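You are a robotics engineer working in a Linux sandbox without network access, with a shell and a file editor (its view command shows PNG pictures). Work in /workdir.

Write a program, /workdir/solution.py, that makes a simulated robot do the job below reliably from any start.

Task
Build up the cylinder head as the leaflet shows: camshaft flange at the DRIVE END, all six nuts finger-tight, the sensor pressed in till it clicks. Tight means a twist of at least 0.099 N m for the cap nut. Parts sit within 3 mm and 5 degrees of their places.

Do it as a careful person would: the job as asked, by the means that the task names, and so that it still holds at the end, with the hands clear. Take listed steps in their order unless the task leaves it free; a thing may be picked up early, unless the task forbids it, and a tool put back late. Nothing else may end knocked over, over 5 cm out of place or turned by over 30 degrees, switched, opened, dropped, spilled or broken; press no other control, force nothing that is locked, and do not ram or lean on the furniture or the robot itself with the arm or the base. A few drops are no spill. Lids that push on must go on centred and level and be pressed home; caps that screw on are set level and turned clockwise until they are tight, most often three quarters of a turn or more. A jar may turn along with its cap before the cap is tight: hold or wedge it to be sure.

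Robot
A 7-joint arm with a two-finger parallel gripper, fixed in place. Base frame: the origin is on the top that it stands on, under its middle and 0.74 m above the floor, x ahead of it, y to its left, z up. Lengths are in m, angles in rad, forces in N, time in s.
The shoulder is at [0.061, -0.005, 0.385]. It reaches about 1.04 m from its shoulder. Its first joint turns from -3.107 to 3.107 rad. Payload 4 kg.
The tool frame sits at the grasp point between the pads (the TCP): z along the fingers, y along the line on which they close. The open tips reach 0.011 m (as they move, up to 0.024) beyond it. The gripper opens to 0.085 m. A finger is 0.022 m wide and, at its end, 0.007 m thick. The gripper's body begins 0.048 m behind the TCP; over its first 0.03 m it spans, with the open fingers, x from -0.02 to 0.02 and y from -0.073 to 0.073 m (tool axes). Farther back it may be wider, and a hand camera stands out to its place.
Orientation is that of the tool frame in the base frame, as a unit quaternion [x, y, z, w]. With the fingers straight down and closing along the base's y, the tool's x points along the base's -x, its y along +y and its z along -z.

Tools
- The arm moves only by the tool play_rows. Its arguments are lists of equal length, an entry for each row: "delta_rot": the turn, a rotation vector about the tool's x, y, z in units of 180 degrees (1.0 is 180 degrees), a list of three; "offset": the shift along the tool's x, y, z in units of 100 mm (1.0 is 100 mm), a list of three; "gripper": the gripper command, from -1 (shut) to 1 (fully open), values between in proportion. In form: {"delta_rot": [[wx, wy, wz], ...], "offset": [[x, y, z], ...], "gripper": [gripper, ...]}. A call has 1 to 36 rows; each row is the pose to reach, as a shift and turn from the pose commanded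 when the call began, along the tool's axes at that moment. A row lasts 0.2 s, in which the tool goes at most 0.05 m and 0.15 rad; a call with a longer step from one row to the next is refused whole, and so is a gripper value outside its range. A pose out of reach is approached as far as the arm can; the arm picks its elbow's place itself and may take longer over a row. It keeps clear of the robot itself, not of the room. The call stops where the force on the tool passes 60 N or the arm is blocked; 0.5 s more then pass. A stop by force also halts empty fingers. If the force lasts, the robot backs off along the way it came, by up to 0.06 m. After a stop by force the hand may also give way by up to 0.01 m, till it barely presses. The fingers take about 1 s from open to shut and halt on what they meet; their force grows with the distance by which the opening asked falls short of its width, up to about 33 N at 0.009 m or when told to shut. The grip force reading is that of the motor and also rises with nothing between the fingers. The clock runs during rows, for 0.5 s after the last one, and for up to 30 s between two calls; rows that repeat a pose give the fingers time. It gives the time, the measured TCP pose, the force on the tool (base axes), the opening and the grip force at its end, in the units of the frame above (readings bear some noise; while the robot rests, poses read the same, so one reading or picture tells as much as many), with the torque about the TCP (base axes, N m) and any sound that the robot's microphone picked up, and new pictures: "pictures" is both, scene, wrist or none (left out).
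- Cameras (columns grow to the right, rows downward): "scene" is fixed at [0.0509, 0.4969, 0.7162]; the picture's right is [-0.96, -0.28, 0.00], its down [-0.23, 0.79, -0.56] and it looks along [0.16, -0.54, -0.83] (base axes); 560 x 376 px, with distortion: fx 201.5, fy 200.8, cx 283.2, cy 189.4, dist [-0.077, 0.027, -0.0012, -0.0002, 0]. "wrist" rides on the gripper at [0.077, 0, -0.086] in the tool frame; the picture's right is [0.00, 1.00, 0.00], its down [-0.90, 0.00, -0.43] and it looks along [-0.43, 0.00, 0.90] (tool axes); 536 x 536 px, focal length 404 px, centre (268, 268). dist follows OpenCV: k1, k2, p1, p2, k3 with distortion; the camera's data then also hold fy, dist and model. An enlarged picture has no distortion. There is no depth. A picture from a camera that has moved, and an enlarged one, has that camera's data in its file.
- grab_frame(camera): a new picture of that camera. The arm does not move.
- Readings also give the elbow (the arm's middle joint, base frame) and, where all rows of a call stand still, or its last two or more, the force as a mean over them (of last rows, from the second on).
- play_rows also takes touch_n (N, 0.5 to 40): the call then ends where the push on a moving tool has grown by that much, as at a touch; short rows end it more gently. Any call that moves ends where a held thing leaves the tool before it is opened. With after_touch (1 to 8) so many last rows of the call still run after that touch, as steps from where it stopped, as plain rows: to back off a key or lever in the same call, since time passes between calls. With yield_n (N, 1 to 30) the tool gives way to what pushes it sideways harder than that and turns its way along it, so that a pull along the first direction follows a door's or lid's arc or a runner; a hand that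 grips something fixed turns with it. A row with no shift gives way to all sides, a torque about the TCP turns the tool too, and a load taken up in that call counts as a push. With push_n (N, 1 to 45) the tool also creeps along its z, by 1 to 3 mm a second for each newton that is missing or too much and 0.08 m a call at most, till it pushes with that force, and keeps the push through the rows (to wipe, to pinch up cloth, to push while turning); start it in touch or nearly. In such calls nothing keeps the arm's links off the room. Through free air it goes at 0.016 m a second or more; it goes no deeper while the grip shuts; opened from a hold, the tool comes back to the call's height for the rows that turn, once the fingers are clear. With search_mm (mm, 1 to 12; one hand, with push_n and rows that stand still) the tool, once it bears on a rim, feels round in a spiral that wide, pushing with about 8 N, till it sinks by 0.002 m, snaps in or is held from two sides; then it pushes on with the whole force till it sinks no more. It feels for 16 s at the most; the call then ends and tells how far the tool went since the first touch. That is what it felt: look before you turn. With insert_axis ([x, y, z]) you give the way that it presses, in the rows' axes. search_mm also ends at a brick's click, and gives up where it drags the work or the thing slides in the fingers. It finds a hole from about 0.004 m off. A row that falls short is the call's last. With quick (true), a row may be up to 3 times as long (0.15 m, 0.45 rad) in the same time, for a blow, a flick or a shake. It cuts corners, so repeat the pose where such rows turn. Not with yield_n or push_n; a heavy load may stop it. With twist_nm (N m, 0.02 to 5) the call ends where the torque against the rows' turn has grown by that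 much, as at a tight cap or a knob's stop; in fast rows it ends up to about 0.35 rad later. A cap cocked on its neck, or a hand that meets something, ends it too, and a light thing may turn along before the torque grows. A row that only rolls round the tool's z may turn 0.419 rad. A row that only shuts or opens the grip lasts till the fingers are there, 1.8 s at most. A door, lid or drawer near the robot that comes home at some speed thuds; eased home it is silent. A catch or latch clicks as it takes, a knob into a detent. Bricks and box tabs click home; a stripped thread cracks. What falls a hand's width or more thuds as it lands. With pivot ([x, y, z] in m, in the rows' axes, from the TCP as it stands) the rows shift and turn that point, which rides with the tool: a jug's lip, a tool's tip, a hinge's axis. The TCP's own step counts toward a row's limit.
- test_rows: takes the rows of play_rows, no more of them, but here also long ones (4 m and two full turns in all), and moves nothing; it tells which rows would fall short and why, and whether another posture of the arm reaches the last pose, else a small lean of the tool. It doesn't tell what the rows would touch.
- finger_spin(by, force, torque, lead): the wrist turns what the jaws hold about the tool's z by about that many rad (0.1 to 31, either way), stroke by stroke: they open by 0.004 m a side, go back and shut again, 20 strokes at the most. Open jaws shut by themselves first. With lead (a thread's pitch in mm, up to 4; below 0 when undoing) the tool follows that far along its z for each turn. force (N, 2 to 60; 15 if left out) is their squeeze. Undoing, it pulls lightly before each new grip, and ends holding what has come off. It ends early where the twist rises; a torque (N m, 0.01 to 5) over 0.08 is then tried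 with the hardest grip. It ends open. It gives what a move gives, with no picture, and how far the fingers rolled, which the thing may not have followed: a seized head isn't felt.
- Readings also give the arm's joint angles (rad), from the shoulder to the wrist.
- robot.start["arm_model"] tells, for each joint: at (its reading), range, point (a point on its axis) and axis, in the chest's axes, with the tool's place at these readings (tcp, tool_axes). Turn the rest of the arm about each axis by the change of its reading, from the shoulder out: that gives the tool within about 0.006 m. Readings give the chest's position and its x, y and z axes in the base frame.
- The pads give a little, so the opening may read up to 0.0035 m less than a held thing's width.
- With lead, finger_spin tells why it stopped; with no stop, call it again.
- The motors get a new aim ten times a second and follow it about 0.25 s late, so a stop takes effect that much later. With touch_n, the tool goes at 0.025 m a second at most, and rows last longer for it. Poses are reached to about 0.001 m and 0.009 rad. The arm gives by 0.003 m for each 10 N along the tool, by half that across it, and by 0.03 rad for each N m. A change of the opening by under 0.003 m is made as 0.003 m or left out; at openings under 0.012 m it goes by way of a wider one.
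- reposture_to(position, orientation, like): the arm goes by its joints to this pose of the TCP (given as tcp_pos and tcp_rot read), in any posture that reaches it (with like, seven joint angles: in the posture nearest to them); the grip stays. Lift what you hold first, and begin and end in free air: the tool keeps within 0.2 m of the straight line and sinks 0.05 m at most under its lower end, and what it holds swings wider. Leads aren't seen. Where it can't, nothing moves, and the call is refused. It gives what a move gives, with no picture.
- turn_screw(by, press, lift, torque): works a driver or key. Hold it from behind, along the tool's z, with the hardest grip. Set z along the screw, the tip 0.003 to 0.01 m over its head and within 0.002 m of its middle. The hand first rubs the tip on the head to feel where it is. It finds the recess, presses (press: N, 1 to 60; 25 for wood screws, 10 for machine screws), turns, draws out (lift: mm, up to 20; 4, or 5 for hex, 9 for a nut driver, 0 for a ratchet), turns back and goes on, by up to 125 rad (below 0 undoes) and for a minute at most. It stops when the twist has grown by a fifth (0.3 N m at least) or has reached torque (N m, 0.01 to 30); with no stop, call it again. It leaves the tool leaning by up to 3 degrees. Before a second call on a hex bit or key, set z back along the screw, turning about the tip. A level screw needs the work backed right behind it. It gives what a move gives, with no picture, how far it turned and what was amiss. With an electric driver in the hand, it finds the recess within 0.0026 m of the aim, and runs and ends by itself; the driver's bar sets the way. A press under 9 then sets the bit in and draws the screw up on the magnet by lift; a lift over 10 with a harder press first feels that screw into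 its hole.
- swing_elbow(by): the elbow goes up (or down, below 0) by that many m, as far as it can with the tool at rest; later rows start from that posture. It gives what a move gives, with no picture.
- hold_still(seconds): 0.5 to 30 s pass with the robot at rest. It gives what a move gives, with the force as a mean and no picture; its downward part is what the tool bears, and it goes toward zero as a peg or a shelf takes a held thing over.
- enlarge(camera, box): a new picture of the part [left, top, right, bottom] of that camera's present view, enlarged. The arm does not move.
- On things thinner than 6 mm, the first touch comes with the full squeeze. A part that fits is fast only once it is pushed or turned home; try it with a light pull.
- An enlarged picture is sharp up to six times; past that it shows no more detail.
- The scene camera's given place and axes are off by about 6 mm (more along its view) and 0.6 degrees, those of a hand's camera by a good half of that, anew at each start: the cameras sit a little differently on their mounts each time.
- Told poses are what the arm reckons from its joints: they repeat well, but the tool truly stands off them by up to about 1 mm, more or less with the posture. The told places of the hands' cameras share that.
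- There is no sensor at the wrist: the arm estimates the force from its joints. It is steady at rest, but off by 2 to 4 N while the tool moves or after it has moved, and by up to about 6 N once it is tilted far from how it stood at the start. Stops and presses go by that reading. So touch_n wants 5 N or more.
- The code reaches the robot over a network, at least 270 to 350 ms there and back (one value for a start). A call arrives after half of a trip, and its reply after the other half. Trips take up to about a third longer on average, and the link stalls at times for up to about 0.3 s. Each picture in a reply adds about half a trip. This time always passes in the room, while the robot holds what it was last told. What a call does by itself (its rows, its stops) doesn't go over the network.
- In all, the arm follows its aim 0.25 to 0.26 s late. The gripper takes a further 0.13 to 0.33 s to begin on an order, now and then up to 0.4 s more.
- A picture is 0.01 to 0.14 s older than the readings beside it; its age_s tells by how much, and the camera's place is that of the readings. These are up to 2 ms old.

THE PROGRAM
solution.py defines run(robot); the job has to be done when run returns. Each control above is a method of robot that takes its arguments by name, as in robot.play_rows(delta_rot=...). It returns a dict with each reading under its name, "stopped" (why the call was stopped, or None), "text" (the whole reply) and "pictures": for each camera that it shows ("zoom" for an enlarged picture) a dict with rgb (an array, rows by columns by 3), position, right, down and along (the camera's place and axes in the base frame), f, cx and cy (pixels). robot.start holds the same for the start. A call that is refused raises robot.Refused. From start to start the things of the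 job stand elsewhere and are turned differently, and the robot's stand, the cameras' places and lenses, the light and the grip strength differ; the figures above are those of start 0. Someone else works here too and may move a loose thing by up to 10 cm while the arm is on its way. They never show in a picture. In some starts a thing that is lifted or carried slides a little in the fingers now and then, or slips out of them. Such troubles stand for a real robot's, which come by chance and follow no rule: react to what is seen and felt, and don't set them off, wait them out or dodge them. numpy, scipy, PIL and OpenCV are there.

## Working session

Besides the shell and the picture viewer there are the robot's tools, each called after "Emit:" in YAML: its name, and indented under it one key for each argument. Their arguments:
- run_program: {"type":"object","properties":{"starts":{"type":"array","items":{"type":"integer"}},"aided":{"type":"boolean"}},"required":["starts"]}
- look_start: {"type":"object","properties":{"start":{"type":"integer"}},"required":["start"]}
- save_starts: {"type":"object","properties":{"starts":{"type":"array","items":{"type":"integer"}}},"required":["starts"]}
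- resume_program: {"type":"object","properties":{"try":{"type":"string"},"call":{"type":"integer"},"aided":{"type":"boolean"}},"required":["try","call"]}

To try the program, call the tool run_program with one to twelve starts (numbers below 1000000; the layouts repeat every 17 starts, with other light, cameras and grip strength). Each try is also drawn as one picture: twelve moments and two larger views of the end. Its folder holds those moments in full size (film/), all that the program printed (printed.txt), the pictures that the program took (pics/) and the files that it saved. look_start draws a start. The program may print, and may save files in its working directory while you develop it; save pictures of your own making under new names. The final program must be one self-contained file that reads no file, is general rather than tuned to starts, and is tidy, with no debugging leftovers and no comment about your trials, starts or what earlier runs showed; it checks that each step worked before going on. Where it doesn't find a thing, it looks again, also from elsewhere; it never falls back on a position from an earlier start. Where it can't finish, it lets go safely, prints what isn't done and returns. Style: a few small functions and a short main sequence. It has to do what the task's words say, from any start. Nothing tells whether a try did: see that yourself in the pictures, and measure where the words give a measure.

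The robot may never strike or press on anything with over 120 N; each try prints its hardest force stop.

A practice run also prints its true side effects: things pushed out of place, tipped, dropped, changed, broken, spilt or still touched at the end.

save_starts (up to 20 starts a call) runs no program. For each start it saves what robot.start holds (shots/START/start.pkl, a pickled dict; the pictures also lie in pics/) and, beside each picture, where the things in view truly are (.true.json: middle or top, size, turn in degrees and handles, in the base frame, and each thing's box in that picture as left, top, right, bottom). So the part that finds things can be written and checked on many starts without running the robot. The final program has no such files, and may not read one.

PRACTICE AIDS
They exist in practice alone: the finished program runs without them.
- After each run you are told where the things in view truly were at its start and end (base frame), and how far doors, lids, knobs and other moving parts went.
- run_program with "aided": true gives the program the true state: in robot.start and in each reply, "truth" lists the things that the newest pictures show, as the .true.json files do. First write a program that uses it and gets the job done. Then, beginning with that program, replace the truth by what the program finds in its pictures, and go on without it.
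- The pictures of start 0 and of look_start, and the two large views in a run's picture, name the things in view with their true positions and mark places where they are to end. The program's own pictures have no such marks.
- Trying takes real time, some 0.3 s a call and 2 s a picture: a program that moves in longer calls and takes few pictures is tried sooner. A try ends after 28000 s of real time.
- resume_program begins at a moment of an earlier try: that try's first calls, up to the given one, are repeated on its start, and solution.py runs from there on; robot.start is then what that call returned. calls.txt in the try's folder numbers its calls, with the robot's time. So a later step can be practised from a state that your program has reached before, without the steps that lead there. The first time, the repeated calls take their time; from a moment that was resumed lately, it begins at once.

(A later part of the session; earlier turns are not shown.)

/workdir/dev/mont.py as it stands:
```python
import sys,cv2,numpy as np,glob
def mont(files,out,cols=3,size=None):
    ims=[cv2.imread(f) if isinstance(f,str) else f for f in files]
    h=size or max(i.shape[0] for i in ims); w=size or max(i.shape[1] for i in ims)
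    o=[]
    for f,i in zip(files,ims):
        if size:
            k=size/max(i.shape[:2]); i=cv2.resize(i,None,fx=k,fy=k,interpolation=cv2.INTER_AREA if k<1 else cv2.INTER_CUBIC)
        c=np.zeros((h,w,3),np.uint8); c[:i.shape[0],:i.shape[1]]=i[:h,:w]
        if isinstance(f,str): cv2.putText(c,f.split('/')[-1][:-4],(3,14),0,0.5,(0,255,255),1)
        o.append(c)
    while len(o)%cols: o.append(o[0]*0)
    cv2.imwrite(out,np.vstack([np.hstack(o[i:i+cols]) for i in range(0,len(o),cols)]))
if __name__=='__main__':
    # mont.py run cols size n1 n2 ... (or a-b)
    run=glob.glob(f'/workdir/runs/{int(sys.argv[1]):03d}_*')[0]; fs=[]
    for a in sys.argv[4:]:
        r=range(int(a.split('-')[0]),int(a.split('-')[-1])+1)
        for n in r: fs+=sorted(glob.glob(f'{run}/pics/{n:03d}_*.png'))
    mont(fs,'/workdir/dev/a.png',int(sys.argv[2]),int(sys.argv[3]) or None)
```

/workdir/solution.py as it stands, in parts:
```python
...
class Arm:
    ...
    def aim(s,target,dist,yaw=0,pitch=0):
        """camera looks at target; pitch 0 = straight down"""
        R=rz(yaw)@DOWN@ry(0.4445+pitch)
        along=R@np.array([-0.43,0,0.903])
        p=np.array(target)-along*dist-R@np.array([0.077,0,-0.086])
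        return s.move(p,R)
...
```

View /workdir/dev/a.png

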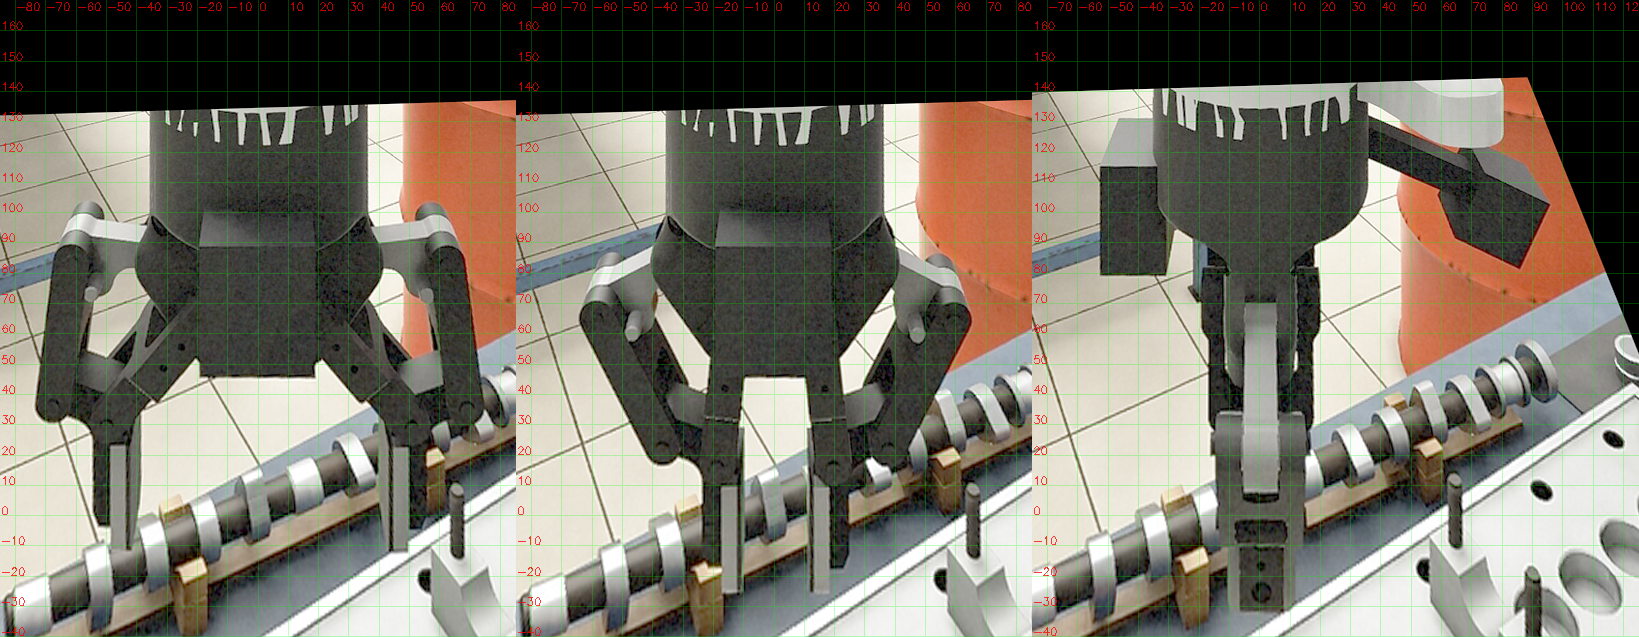

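```bash
cd /workdir
mkdir -p dev/src; cat > dev/src/00_head.py <<'E'
"""Build up the cylinder head: tappets, camshaft, bearing caps, nuts, sensor."""
import itertools

import cv2
import numpy as np
from scipy.optimize import least_squares
from scipy.spatial.transform import Rotation

# The head's frame: x runs from the drive end to the sensor end, z = 0 is the bench.
DECK_Z, SADDLE_Z, STUD_Z = 0.095, 0.130, 0.165
BOLT_HOLES = np.array([[x, y, DECK_Z] for x in (-0.165, -0.094, 0, 0.094, 0.165) for y in (-0.048, 0.048)])
BORES_X = (-0.148, -0.112, -0.076, -0.040, 0.040, 0.076, 0.112, 0.148)
SADDLES_X = (0.0, -0.188, 0.188)
STUD_Y = 0.026
SENSOR_BORE = (0.130, 0.046)

UPPER_ARM, FOREARM, HAND_LENGTH = 0.4208, 0.3143, 0.3095
CAMERA_AT = np.array([0.077, 0.0, -0.086])
CAMERA_PITCH = 0.4445
TRANSIT_Z = 0.245
X, Y, Z = np.eye(3)


class Failed(Exception):
    """A step could not be done."""


# ---------------------------------------------------------------- geometry

def turn(vector):
    return Rotation.from_rotvec(vector).as_matrix()


def turn_vector(rot):
    return Rotation.from_matrix(rot).as_rotvec()


def wrap(angle):
    return (angle + np.pi) % (2 * np.pi) - np.pi


def unit(v):
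    return v / np.linalg.norm(v, axis=-1, keepdims=True)


def heading(v):
    return np.arctan2(v[1], v[0])


def level(angle):
    return np.array([np.cos(angle), np.sin(angle), 0.0])


class Pose:
    """A rigid placement; `a @ b` chains two of them and `a(points)` moves points."""

    def __init__(self, pos=(0, 0, 0), rot=np.eye(3)):
        self.pos, self.rot = np.array(pos, float), np.array(rot, float)

    def __call__(self, points):
        return np.asarray(points) @ self.rot.T + self.pos

    def __matmul__(self, other):
        return Pose(self(other.pos), self.rot @ other.rot)

    def inverse(self):
        return Pose(-self.pos @ self.rot, self.rot.T)

    def shifted(self, shift):
        return Pose(self.pos + shift, self.rot)

    def at_height(self, z):
        return Pose([*self.pos[:2], z], self.rot)

    def nudged(self, step):
        """Shifted by step[:3] and turned by step[3:], both in the outer frame."""
        return Pose(self.pos + step[:3], turn(step[3:]) @ self.rot)


def pointing_down(yaw, lean=0.0):
    """Tool axes with the camera towards `yaw`; a positive lean swings the fingers that way too."""
    return turn(Z * yaw) @ np.diag([1.0, -1.0, -1.0]) @ turn(Y * lean)


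E
cat > dev/src/10_view.py <<'E'
# ---------------------------------------------------------------- pictures

class View:
    """A picture of the hand camera; `mount` corrects the camera's told place and axes."""

    def __init__(self, picture, tool, mount):
        self.rgb = picture["rgb"].astype(np.float32)
        self.grey = self.rgb.mean(axis=2)
        axes = np.array([picture[k] for k in ("right", "down", "along")]).T
        self.told = Pose(picture["position"], Rotation.from_matrix(axes).as_matrix())
        self.f, self.centre = picture["f"], np.array([picture["cx"], picture["cy"]]) - 0.5
        self.tool = tool
        self.correct(mount)

    def correct(self, mount):
        self.camera = self.told @ Pose().nudged(mount)

    def project(self, points):
        local = (np.asarray(points) - self.camera.pos) @ self.camera.rot
        return local[..., :2] / np.maximum(local[..., 2:], 1e-3) * self.f + self.centre

    def on_plane(self, pixels, z):
        flat = (np.asarray(pixels) - self.centre) / self.f
        rays = np.concatenate([flat, np.ones_like(flat[..., :1])], axis=-1) @ self.camera.rot.T
        return self.camera.pos + rays * (z - self.camera.pos[2]) / np.minimum(rays[..., 2:], -1e-3)

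    def sample(self, image, pixels):
        """The image's values at a two-dimensional array of pixels."""
        pixels = pixels.astype(np.float32)
        return cv2.remap(image, pixels[..., 0], pixels[..., 1], cv2.INTER_LINEAR, borderMode=cv2.BORDER_REPLICATE)

    def inside(self, pixels, border=4):
        return ((pixels > border) & (pixels < np.array(self.grey.shape[::-1]) - 1 - border)).all(axis=-1)


def grown(mask, pixels):
    return cv2.dilate(mask.astype(np.uint8), cv2.getStructuringElement(cv2.MORPH_ELLIPSE, (2 * pixels + 1,) * 2)) > 0


def bolt_hole_pixels(view):
    """Middles of the round black spots that have the size of a bolt hole and bright metal all round."""
    grey = cv2.GaussianBlur(view.grey, (0, 0), 0.7)
    bright = cv2.morphologyEx(grey, cv2.MORPH_CLOSE, np.ones((41, 41)))
    count, labels, stats, middles = cv2.connectedComponentsWithStats((grey < 0.4 * bright).astype(np.uint8))
    found = []
    for i in range(1, count):
        x, y, w, h, area = stats[i]
        if not 40 < area < 2500 or not view.inside(np.array([[x, y], [x + w, y + h]]), 6).all():
            continue
        window = np.s_[y - 6:y + h + 6, x - 6:x + w + 6]
        spot = labels[window] == i
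        outline = view.on_plane(np.argwhere(spot & grown(~spot, 1))[:, ::-1] + [x - 6, y - 6], DECK_Z)
        radii = np.linalg.norm(outline - view.on_plane(middles[i], DECK_Z), axis=1)
        around = grey[window][grown(spot, 4) & ~grown(spot, 2)]
        metal = np.median(around)
        if 0.005 < radii.mean() < 0.0075 and radii.std() < 0.0006 and metal > 70 and around.min() > 0.6 * metal:
            weight = np.clip((0.8 * metal - grey[window]) / (0.5 * metal), 0, 1) * grown(spot, 2)
            rows, columns = np.mgrid[window]
            found.append([np.average(columns, weights=weight), np.average(rows, weights=weight)])
    return np.array(found).reshape(-1, 2)


def match_bolt_holes(views):
    """The head's rough pose (up to a half turn) that explains most black spots, or None."""
    spots = np.vstack([view.on_plane(bolt_hole_pixels(view), DECK_Z) for view in views])
    best, best_score = None, 5.0
    for a, b in itertools.combinations(spots, 2):
        for p, q in itertools.permutations(BOLT_HOLES, 2):
            if abs(np.linalg.norm(a - b) - np.linalg.norm(p - q)) > 0.006 or p[1] > 0:
                continue
            rot = turn(Z * (heading(a - b) - heading(p - q)))
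            head = Pose((a + b) / 2 - rot @ (p + q) / 2, rot)
            gaps = np.linalg.norm(head(BOLT_HOLES)[:, None] - spots, axis=2).min(axis=1)
            score = np.clip(1 - (gaps / 0.012) ** 2, 0, 1).sum()
            if score > best_score:
                best, best_score = head, score
    return best


def calibrate(views, head):
    """Fit the head's pose and the camera's mount to the bolt holes; gives both and the misfit in pixels."""
    matches = []
    for view in views:
        pixels = bolt_hole_pixels(view)
        gaps = np.linalg.norm(view.on_plane(pixels, DECK_Z)[:, None] - head(BOLT_HOLES), axis=2)
        near = gaps.min(axis=1) < 0.015
        matches.append((view, pixels[near], BOLT_HOLES[gaps.argmin(axis=1)[near]]))

    def moved(x):
        return head.nudged(np.r_[x[6:9], 0, 0, x[9]])

    def misfit(x):
        for view in views:
            view.correct(x[:6])
        errors = [(view.project(moved(x)(holes)) - pixels).ravel() for view, pixels, holes in matches]
        return np.concatenate(errors + [x[:6] / 0.03, [moved(x).pos[2] / 0.0005]])

    fit = least_squares(misfit, np.zeros(10), x_scale=0.001, loss="soft_l1", f_scale=0.5)
    return moved(fit.x), fit.x[:6], np.median(np.abs(misfit(fit.x)))


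def sensor_end_forward(views, head):
    """Of the head's two possible poses, the one that has the sensor bore and its lettering where they belong."""
    patch = np.stack(np.meshgrid(np.linspace(0.115, 0.145, 30), np.linspace(0.021, 0.056, 35), [DECK_Z]), -1)[:, :, 0]

    def pattern(pose):
        pixels = [(view, view.project(pose(patch))) for view in views]
        values = [view.sample(view.grey, p) for view, p in pixels if view.inside(p).all()]
        return np.median([np.abs(np.diff(v)).mean() / v.mean() for v in values if v.min() > 25] or [0])

    return max(head, head @ Pose(rot=turn(Z * np.pi)), key=pattern)


E
cat > dev/src/20_arm.py <<'E'
# ---------------------------------------------------------------- the arm

def tip_reach(width):
    """How far the fingertips stand beyond the TCP at this opening."""
    return np.sqrt(0.0571 ** 2 - (width / 2 - 0.0049) ** 2) - 0.0324


class Arm:
    """Absolute moves and pictures on top of the robot's controls."""

    def __init__(self, robot):
        self.robot, self.reply = robot, robot.start
        self.shoulder = np.array(robot.start["chest position"]) + [*robot.start["arm_model"]["point"][0][:2], 0]
        self.aim, self.opening, self.mount = self.pose, 0.085, np.zeros(6)

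    @property
    def pose(self):
        return Pose(self.reply["tcp_pos"], Rotation.from_quat(self.reply["tcp_rot"]).as_matrix())

    @property
    def width(self):
        return self.reply["width"]

    def call(self, control, **arguments):
        """Run a control that moves the arm by itself."""
        self.reply = getattr(self.robot, control)(**arguments)
        self.aim = self.pose
        return self.reply

    def look(self, box=None):
        """A picture of the hand camera, or the enlarged `box` of it."""
        if box is None:
            picture = self.robot.grab_frame(camera="wrist")["pictures"]["wrist"]
        else:
            picture = self.robot.enlarge(camera="wrist", box=[int(b) for b in box])["pictures"]["zoom"]
        return View(picture, self.pose, self.mount)

    def joints(self, pose):
        """Joint angles (elbow up) and the shoulder, elbow and wrist places for a pose; None if out of reach."""
        reach = pose.pos - HAND_LENGTH * pose.rot[:, 2] - self.shoulder
        span = np.linalg.norm(reach)
        if not 0.252 < span < 0.722 or np.hypot(*reach[:2]) < 0.1:
            return None
        q1 = heading(reach)
        q4 = np.arccos((span ** 2 - UPPER_ARM ** 2 - FOREARM ** 2) / (2 * UPPER_ARM * FOREARM))
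        q2 = np.arccos(reach[2] / span) - np.arctan2(FOREARM * np.sin(q4), UPPER_ARM + FOREARM * np.cos(q4))
        rest = (turn(Z * q1) @ turn(Y * (q2 + q4))).T @ pose.rot @ np.diag([-1.0, -1.0, 1.0])
        q5 = -heading(rest[:, 2])
        q6 = np.arccos(np.clip(rest[2, 2], -1, 1))
        q7 = wrap(-heading(rest[:2, 0] + [rest[1, 1], -rest[0, 1]]) - q5)
        elbow = self.shoulder + UPPER_ARM * (np.sin(q2) * level(q1) + np.cos(q2) * Z)
        if q6 > 1.95:
            return None
        return np.array([q1, q2, 0, q4, q5, q6, q7]), np.array([self.shoulder, elbow, self.shoulder + reach])

    def polar(self, pose):
        """A pose as bearing, radius and height of the TCP, tilt (two numbers) and roll; roll 0 has the camera outward."""
        out = pose.pos - self.shoulder
        rot = turn(-Z * heading(out)) @ pose.rot
        hinge = np.cross(-Z, rot[:, 2])
        tilt = hinge * np.arccos(np.clip(-rot[2, 2], -1, 1)) / max(np.linalg.norm(hinge), 1e-9)
        return np.r_[heading(out), np.hypot(*out[:2]), pose.pos[2], tilt[:2], heading((turn(-tilt) @ rot)[:, 0])]

    def from_polar(self, c):
        rot = turn(Z * c[0]) @ turn([c[3], c[4], 0]) @ pointing_down(c[5])
        return Pose(self.shoulder + c[1] * level(c[0]), rot).at_height(c[2])

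    def arc(self, start, end):
        """Rows from one pose to another, round the robot and never through the wrist's stop."""
        a, b = self.polar(start), self.polar(end)
        for count in itertools.count(1):
            rows = [self.from_polar(a + (b - a) * i / count) for i in range(count + 1)]
            if all(row_length(p, q) < 1 for p, q in zip(rows, rows[1:])):
                return rows[1:]

    def play(self, rows, **options):
        """Pass through these poses; gives the reason for a stop, or None."""
        for i in range(0, len(rows), 36):
            steps = [self.aim.inverse() @ row for row in rows[i:i + 36]]
            self.reply = self.robot.play_rows(
                delta_rot=[(turn_vector(s.rot) / np.pi).tolist() for s in steps],
                offset=[(s.pos * 10).tolist() for s in steps],
                gripper=[float(np.clip(self.opening / 0.0425 - 1, -1, 1))] * len(steps), **options)
            astray = self.reply["stopped"] or "short by" in self.reply["text"]
            self.aim = self.pose if astray or "push_n" in options else rows[i:i + 36][-1]
            if astray:
                return self.reply["stopped"] or "out of reach"
        return None

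    def grip(self, opening):
        self.opening = opening
        return self.play([self.aim])


def row_length(a, b, step=0.047):
    """The way from one pose to another, in longest rows."""
    return max(np.linalg.norm(b.pos - a.pos) / step, np.linalg.norm(turn_vector(a.rot.T @ b.rot)) / 0.142)


def straight(start, end, step=0.04):
    """Rows along the straight line between two poses."""
    count = max(1, int(np.ceil(row_length(start, end, step))))
    change = np.r_[end.pos - start.pos, turn_vector(end.rot @ start.rot.T)]
    return [start.nudged(change * i / count) for i in range(1, count + 1)]


def camera_on(target, distance, yaw, lean):
    """The tool pose that has `target` in the middle of the hand camera's picture."""
    rot = pointing_down(yaw, lean)
    return Pose(target - distance * rot @ turn(-Y * CAMERA_PITCH) @ Z - rot @ CAMERA_AT, rot)


E
cat > dev/debug.py <<'E'
# ---- development only
import pickle, time
LOG=[]
np.set_printoptions(precision=4,suppress=True,linewidth=170)
class Spy:
    def __init__(s,robot): s.r=robot; s.start=robot.start; s.Refused=robot.Refused; s.last=robot.start; s.n=0; s.tag=''; s.t0=time.time(); s.arm=None
    def __getattr__(s,name):
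        def f(**kw):
            s.n+=1
            r=getattr(s.r,name)(**kw)
            if name in('grab_frame','enlarge'):
                import sys
                fr=sys._getframe(2); tag=fr.f_code.co_name+'<'+fr.f_back.f_code.co_name
                pic=list(r['pictures'].values())[0]
                LOG.append(dict(tag=f'c{s.n} '+s.tag+tag,pic=pic,p=np.array(s.last['tcp_pos']),R=Rotation.from_quat(s.last['tcp_rot']).as_matrix(),width=s.last['width'],truth=r.get('truth'),mount=None if s.arm is None else s.arm.mount.copy(),call=s.n))
                print(f'  [{s.n}] pic {len(LOG)-1} {tag}')
            elif name!='test_rows':
                s.last=r
                known=('clock','tcp_','wrist_','width','grip_force','joint angles','elbow','joints allow','chest')
                extra=[l for l in r['text'].split('\n') if not l.startswith(known)]
                o={k:v for k,v in kw.items() if k not in('delta_rot','offset','gripper','position','orientation','like')}
                e=''
                if name=='play_rows': o['n']=len(kw['gripper'])
                h=getattr(s,'head',None)
                if h is not None: e='H'+str((h.inverse()(r['tcp_pos'])*1000).round(1).tolist())
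                print(f"  [{s.n}] {name} {o} t{r['clock']} p{r['tcp_pos']} {e} F{r['wrist_force']} w{r['width']} g{r['grip_force']} j3={r['joint angles'][2]:.1f} j7={r['joint angles'][6]:.1f}",' | '.join(extra))
            return r
        return f
def save(**kw):
    LOG.append(dict(tag='meta',**kw)); pickle.dump(LOG,open('log.pkl','wb'))
E
cat > dev/e6.py <<'E'
def run(robot):
    robot=Spy(robot); arm=Arm(robot); robot.arm=arm
    views=[]; head=None
    def go(p):
        arm.play(arm.arc(arm.aim,p)+[p])
    az0=arm.polar(arm.pose)[0]
    side=-1 if arm.reply['joint angles'][6]>0 else 1
    c=arm.polar(arm.pose); print('polar',c,arm.reply['joint angles'])
    if c[5]*arm.reply['joint angles'][6]>0: print('ROLL WRAP')
    for az in (0.3,-0.3,0.8,-0.8):
        go(arm.from_polar([az,0.42,0.36,0,0,side*0.6])); views.append(arm.look())
        head=match_bolt_holes(views)
        if head: break
    print('rough',head.pos,heading(head.rot[:,0]))
    c=arm.polar(Pose(head.pos,pointing_down(0)))
    for roll in (2.2,0.75,-0.75,-2.2):
        go(arm.from_polar([c[0],c[1],0.29,0,0,side*roll])); views.append(arm.look())
    head,arm.mount,err=calibrate(views,match_bolt_holes(views)); head=sensor_end_forward(views,head)
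    print('cal',head.pos,np.degrees(heading(head.rot[:,0])),arm.mount,err)
    for x,y in ((-0.3,0.17),(-0.5,0.05),(-0.33,-0.13),(-0.1,-0.17),(0.13,-0.17),(0.4,-0.1),(0.42,0.13),(0.1,0.16)):
        t=head([x,y,0]); az=heading(t-arm.shoulder); now=arm.polar(arm.aim); opts=[]
        for roll in np.arange(-2.8,2.81,0.4):
            for lean in (0.44,0.22,0,-0.2):
                p=camera_on(t,0.42,az+roll,lean)
                if arm.joints(p) is not None and p.pos[2]>0.25 and abs(arm.polar(p)[5])<2.9:
                    opts.append((abs(lean-0.44)*3+0.3*abs(arm.polar(p)[5]-now[5]),p))
        if not opts: print('no view',x,y); continue
        go(min(opts,key=lambda o:o[0])[1]); views.append(arm.look())
    head,arm.mount,err=calibrate(views,head)
    print('cal',head.pos,np.degrees(heading(head.rot[:,0])),arm.mount,err)
    save(head=(head.pos,head.rot),mount=arm.mount,start=robot.start)
    print('.'*2500)
E
cat > dev/build.sh <<'E'
#!/bin/bash
cd /workdir; cat dev/src/*.py > solution.py
if [ -n "$1" ]; then cat dev/debug.py "$@" >> solution.py; fi
python3 -m py_compile solution.py && wc -l solution.py
E
chmod +x dev/build.sh; sed -i "s/    print('.'\*2500)//" dev/e6.py; dev/build.sh dev/e6.py
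cat > dev/lib.py <<'E'
import glob,pickle,json,sys
exec(''.join(open(f).read() for f in sorted(glob.glob('/workdir/dev/src/*.py'))))
np.set_printoptions(precision=4,suppress=True,linewidth=170)
sys.path.insert(0,'/workdir/dev')
from mont import mont
def rundir(n,s=None): return glob.glob(f'/workdir/runs/{n:03d}_start{s if s is not None else "*"}')[0]
def load(n,s=None): return pickle.load(open(rundir(n,s)+'/log.pkl','rb'))
def mkview(l,mount=None):
    m=mount if mount is not None else l.get('mount'); m=np.zeros(6) if m is None else m
    return View(l['pic'],Pose(l['p'],l['R']),m)
class Fake:
    def __init__(s,st): s.start=st
def fakearm(s=0): return Arm(Fake(pickle.load(open(f'/workdir/shots/{s}/start.pkl','rb'))))
E
cat > dev/t.py <<'E'
exec(open('dev/lib.py').read())
L=load(5); V=[mkview(l) for l in L[:11]]
import time; t=time.time()
h=match_bolt_holes(V[:2]); print(h.pos,time.time()-t)
h,m,e=calibrate(V,h); h=sensor_end_forward(V,h); print(h.pos,heading(h.rot[:,0]),m,e,time.time()-t)
a=fakearm()
for l in L[:11]: print(a.joints(Pose(l['p'],l['R']))[0].round(2),l['q'],a.polar(Pose(l['p'],l['R'])).round(2))
for s in range(17):
    a=fakearm(s); print(s,a.shoulder,a.polar(a.pose)[[0,5]].round(2),a.reply['joint angles'])
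E
python3 dev/t.py
```

```text
371 solution.py
[0.3273 0.2609 0.    ] 0.058887481689453125
[ 0.3258  0.2603 -0.0001] 1.572790131915447 [-0.0001 -0.0004  0.0082  0.0036 -0.0014 -0.0025] 0.15527219076828658 0.1982421875
[ 0.37  0.54  0.    1.67 -0.16  1.36  2.84] [0.374, 0.539, 0.007, 1.67, -0.164, 1.356, 2.848] [0.51 0.35 0.28 0.22 0.39 2.63]
[ 0.65  0.7   0.    1.36 -0.26  1.45  2.57] [0.618, 0.7, -0.058, 1.361, -0.227, 1.442, 2.546] [0.83 0.45 0.28 0.32 0.31 2.32]
[0.86 0.23 0.   2.07 0.01 0.84 2.27] [0.836, 0.232, -0.026, 2.072, 0.016, 0.838, 2.267] [ 0.86  0.33  0.27 -0.01 -0.    2.28]
[ 0.56  0.3   0.    1.98 -0.31  0.89  1.78] [0.555, 0.3, -0.002, 1.981, -0.312, 0.89, 1.782] [ 0.76  0.37  0.28  0.24 -0.04  1.38]
[ 0.59  0.22  0.    2.09 -0.31  0.71  1.2 ] [0.606, 0.222, 0.019, 2.093, -0.316, 0.714, 1.21] [ 0.76  0.37  0.28  0.17 -0.17  0.81]
[ 0.7   0.09  0.    2.31 -0.13  0.41  0.26] [0.698, 0.091, 0.005, 2.306, -0.133, 0.407, 0.264] [ 0.74  0.35  0.28  0.04 -0.34  0.1 ]
[ 0.83  0.43  0.    1.77  0.12  1.16 -2.73] [0.834, 0.429, 0.005, 1.772, 0.12, 1.164, -2.726] [ 0.74  0.36  0.28 -0.13  0.21 -2.58]
[ 0.8   0.32  0.    1.93  0.16  0.96 -2.14] [0.787, 0.321, -0.009, 1.932, 0.164, 0.962, -2.14] [ 0.68  0.36  0.28 -0.14  0.05 -1.93]
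[ 1.21  0.34  0.    2.03  0.55  0.94 -2.12] [1.178, 0.339, -0.03, 2.023, 0.56, 0.949, -2.122] [ 0.84  0.36  0.28 -0.44 -0.08 -1.38]
[ 0.15  0.21  0.    2.31 -0.86  0.74  2.11] [0.099, 0.216, -0.047, 2.306, -0.852, 0.73, 2.101] [ 0.64  0.33  0.28  0.44 -0.32  0.93]
[ 1.04  0.69  0.    1.45  0.26  1.49 -2.7 ] [1.063, 0.691, 0.045, 1.447, 0.243, 1.482, -2.676] [ 0.84  0.4   0.27 -0.36  0.4  -2.41]
0 [0.0601 0.     0.3847] [-0.26 -2.88] [0.237, 0.496, 0.78, 1.55, -0.36, 1.244, -2.543]
1 [0.0601 0.     0.3847] [0.61 2.53] [0.459, 0.445, -0.248, 1.283, 0.106, 1.424, 2.442]
2 [0.0598 0.     0.3848] [1.3  1.85] [1.312, 0.417, 0.03, 1.401, -0.012, 1.323, 1.859]
3 [0.06   0.0001 0.3847] [-0.35 -2.79] [0.129, 0.531, 0.796, 1.426, -0.38, 1.344, -2.459]
4 [0.0602 0.0001 0.3847] [0.2  2.94] [-0.564, 0.398, -1.084, 1.597, 0.358, 1.363, 2.58]
5 [0.06   0.0001 0.3846] [0.43 2.71] [-0.192, 0.33, -0.815, 1.798, 0.267, 1.129, 2.429]
6 [0.06   0.     0.3847] [0.06 3.08] [-0.702, 0.449, -1.124, 1.614, 0.414, 1.34, 2.662]
7 [0.0599 0.0001 0.385 ] [0.65 2.49] [0.506, 0.473, -0.225, 1.391, 0.106, 1.29, 2.407]
8 [0.0599 0.0001 0.3848] [-0.37 -2.78] [0.309, 0.311, 0.92, 1.609, -0.251, 1.347, -2.499]
9 [0.0601 0.     0.3848] [0.55 2.59] [0.335, 0.494, -0.347, 1.374, 0.169, 1.304, 2.452]
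10 [0.06   0.     0.3848] [0.51 2.64] [0.023, 0.393, -0.675, 1.641, 0.26, 1.201, 2.386]
11 [0.0598 0.     0.3847] [-0.24 -2.9 ] [0.284, 0.548, 0.883, 1.438, -0.428, 1.354, -2.524]
12 [0.0601 0.     0.3848] [0.31 2.83] [-0.328, 0.49, -0.948, 1.674, 0.422, 1.197, 2.419]
13 [ 0.06   -0.0001  0.3848] [-0.62 -2.52] [-0.367, 0.461, 0.431, 1.274, -0.188, 1.447, -2.361]
14 [0.0602 0.0002 0.3848] [0.06 3.08] [-0.627, 0.66, -1.15, 1.609, 0.623, 1.286, 2.517]
15 [0.0598 0.0001 0.3849] [-0.21 -2.93] [0.342, 0.578, 0.918, 1.482, -0.464, 1.311, -2.524]
16 [ 0.0598 -0.0003  0.3848] [1.18 1.96] [1.127, 0.325, -0.075, 1.492, 0.024, 1.325, 1.937]
```

```bash
cd /workdir; sed -i "s/side=-1 if/side=1 if/; s/>0 else 1$/>0 else -1/; /ROLL WRAP/d" dev/e6.py; cat >> dev/e6.py <<'E'
_run=run
def run(robot):
    import sys,contextlib
    with open('out.txt','w') as f, contextlib.redirect_stdout(f): _run(robot)
E
grep -n side= dev/e6.py; dev/build.sh dev/e6.py
```

```text
7:    side=1 if arm.reply['joint angles'][6]>0 else -1
374 solution.py
```

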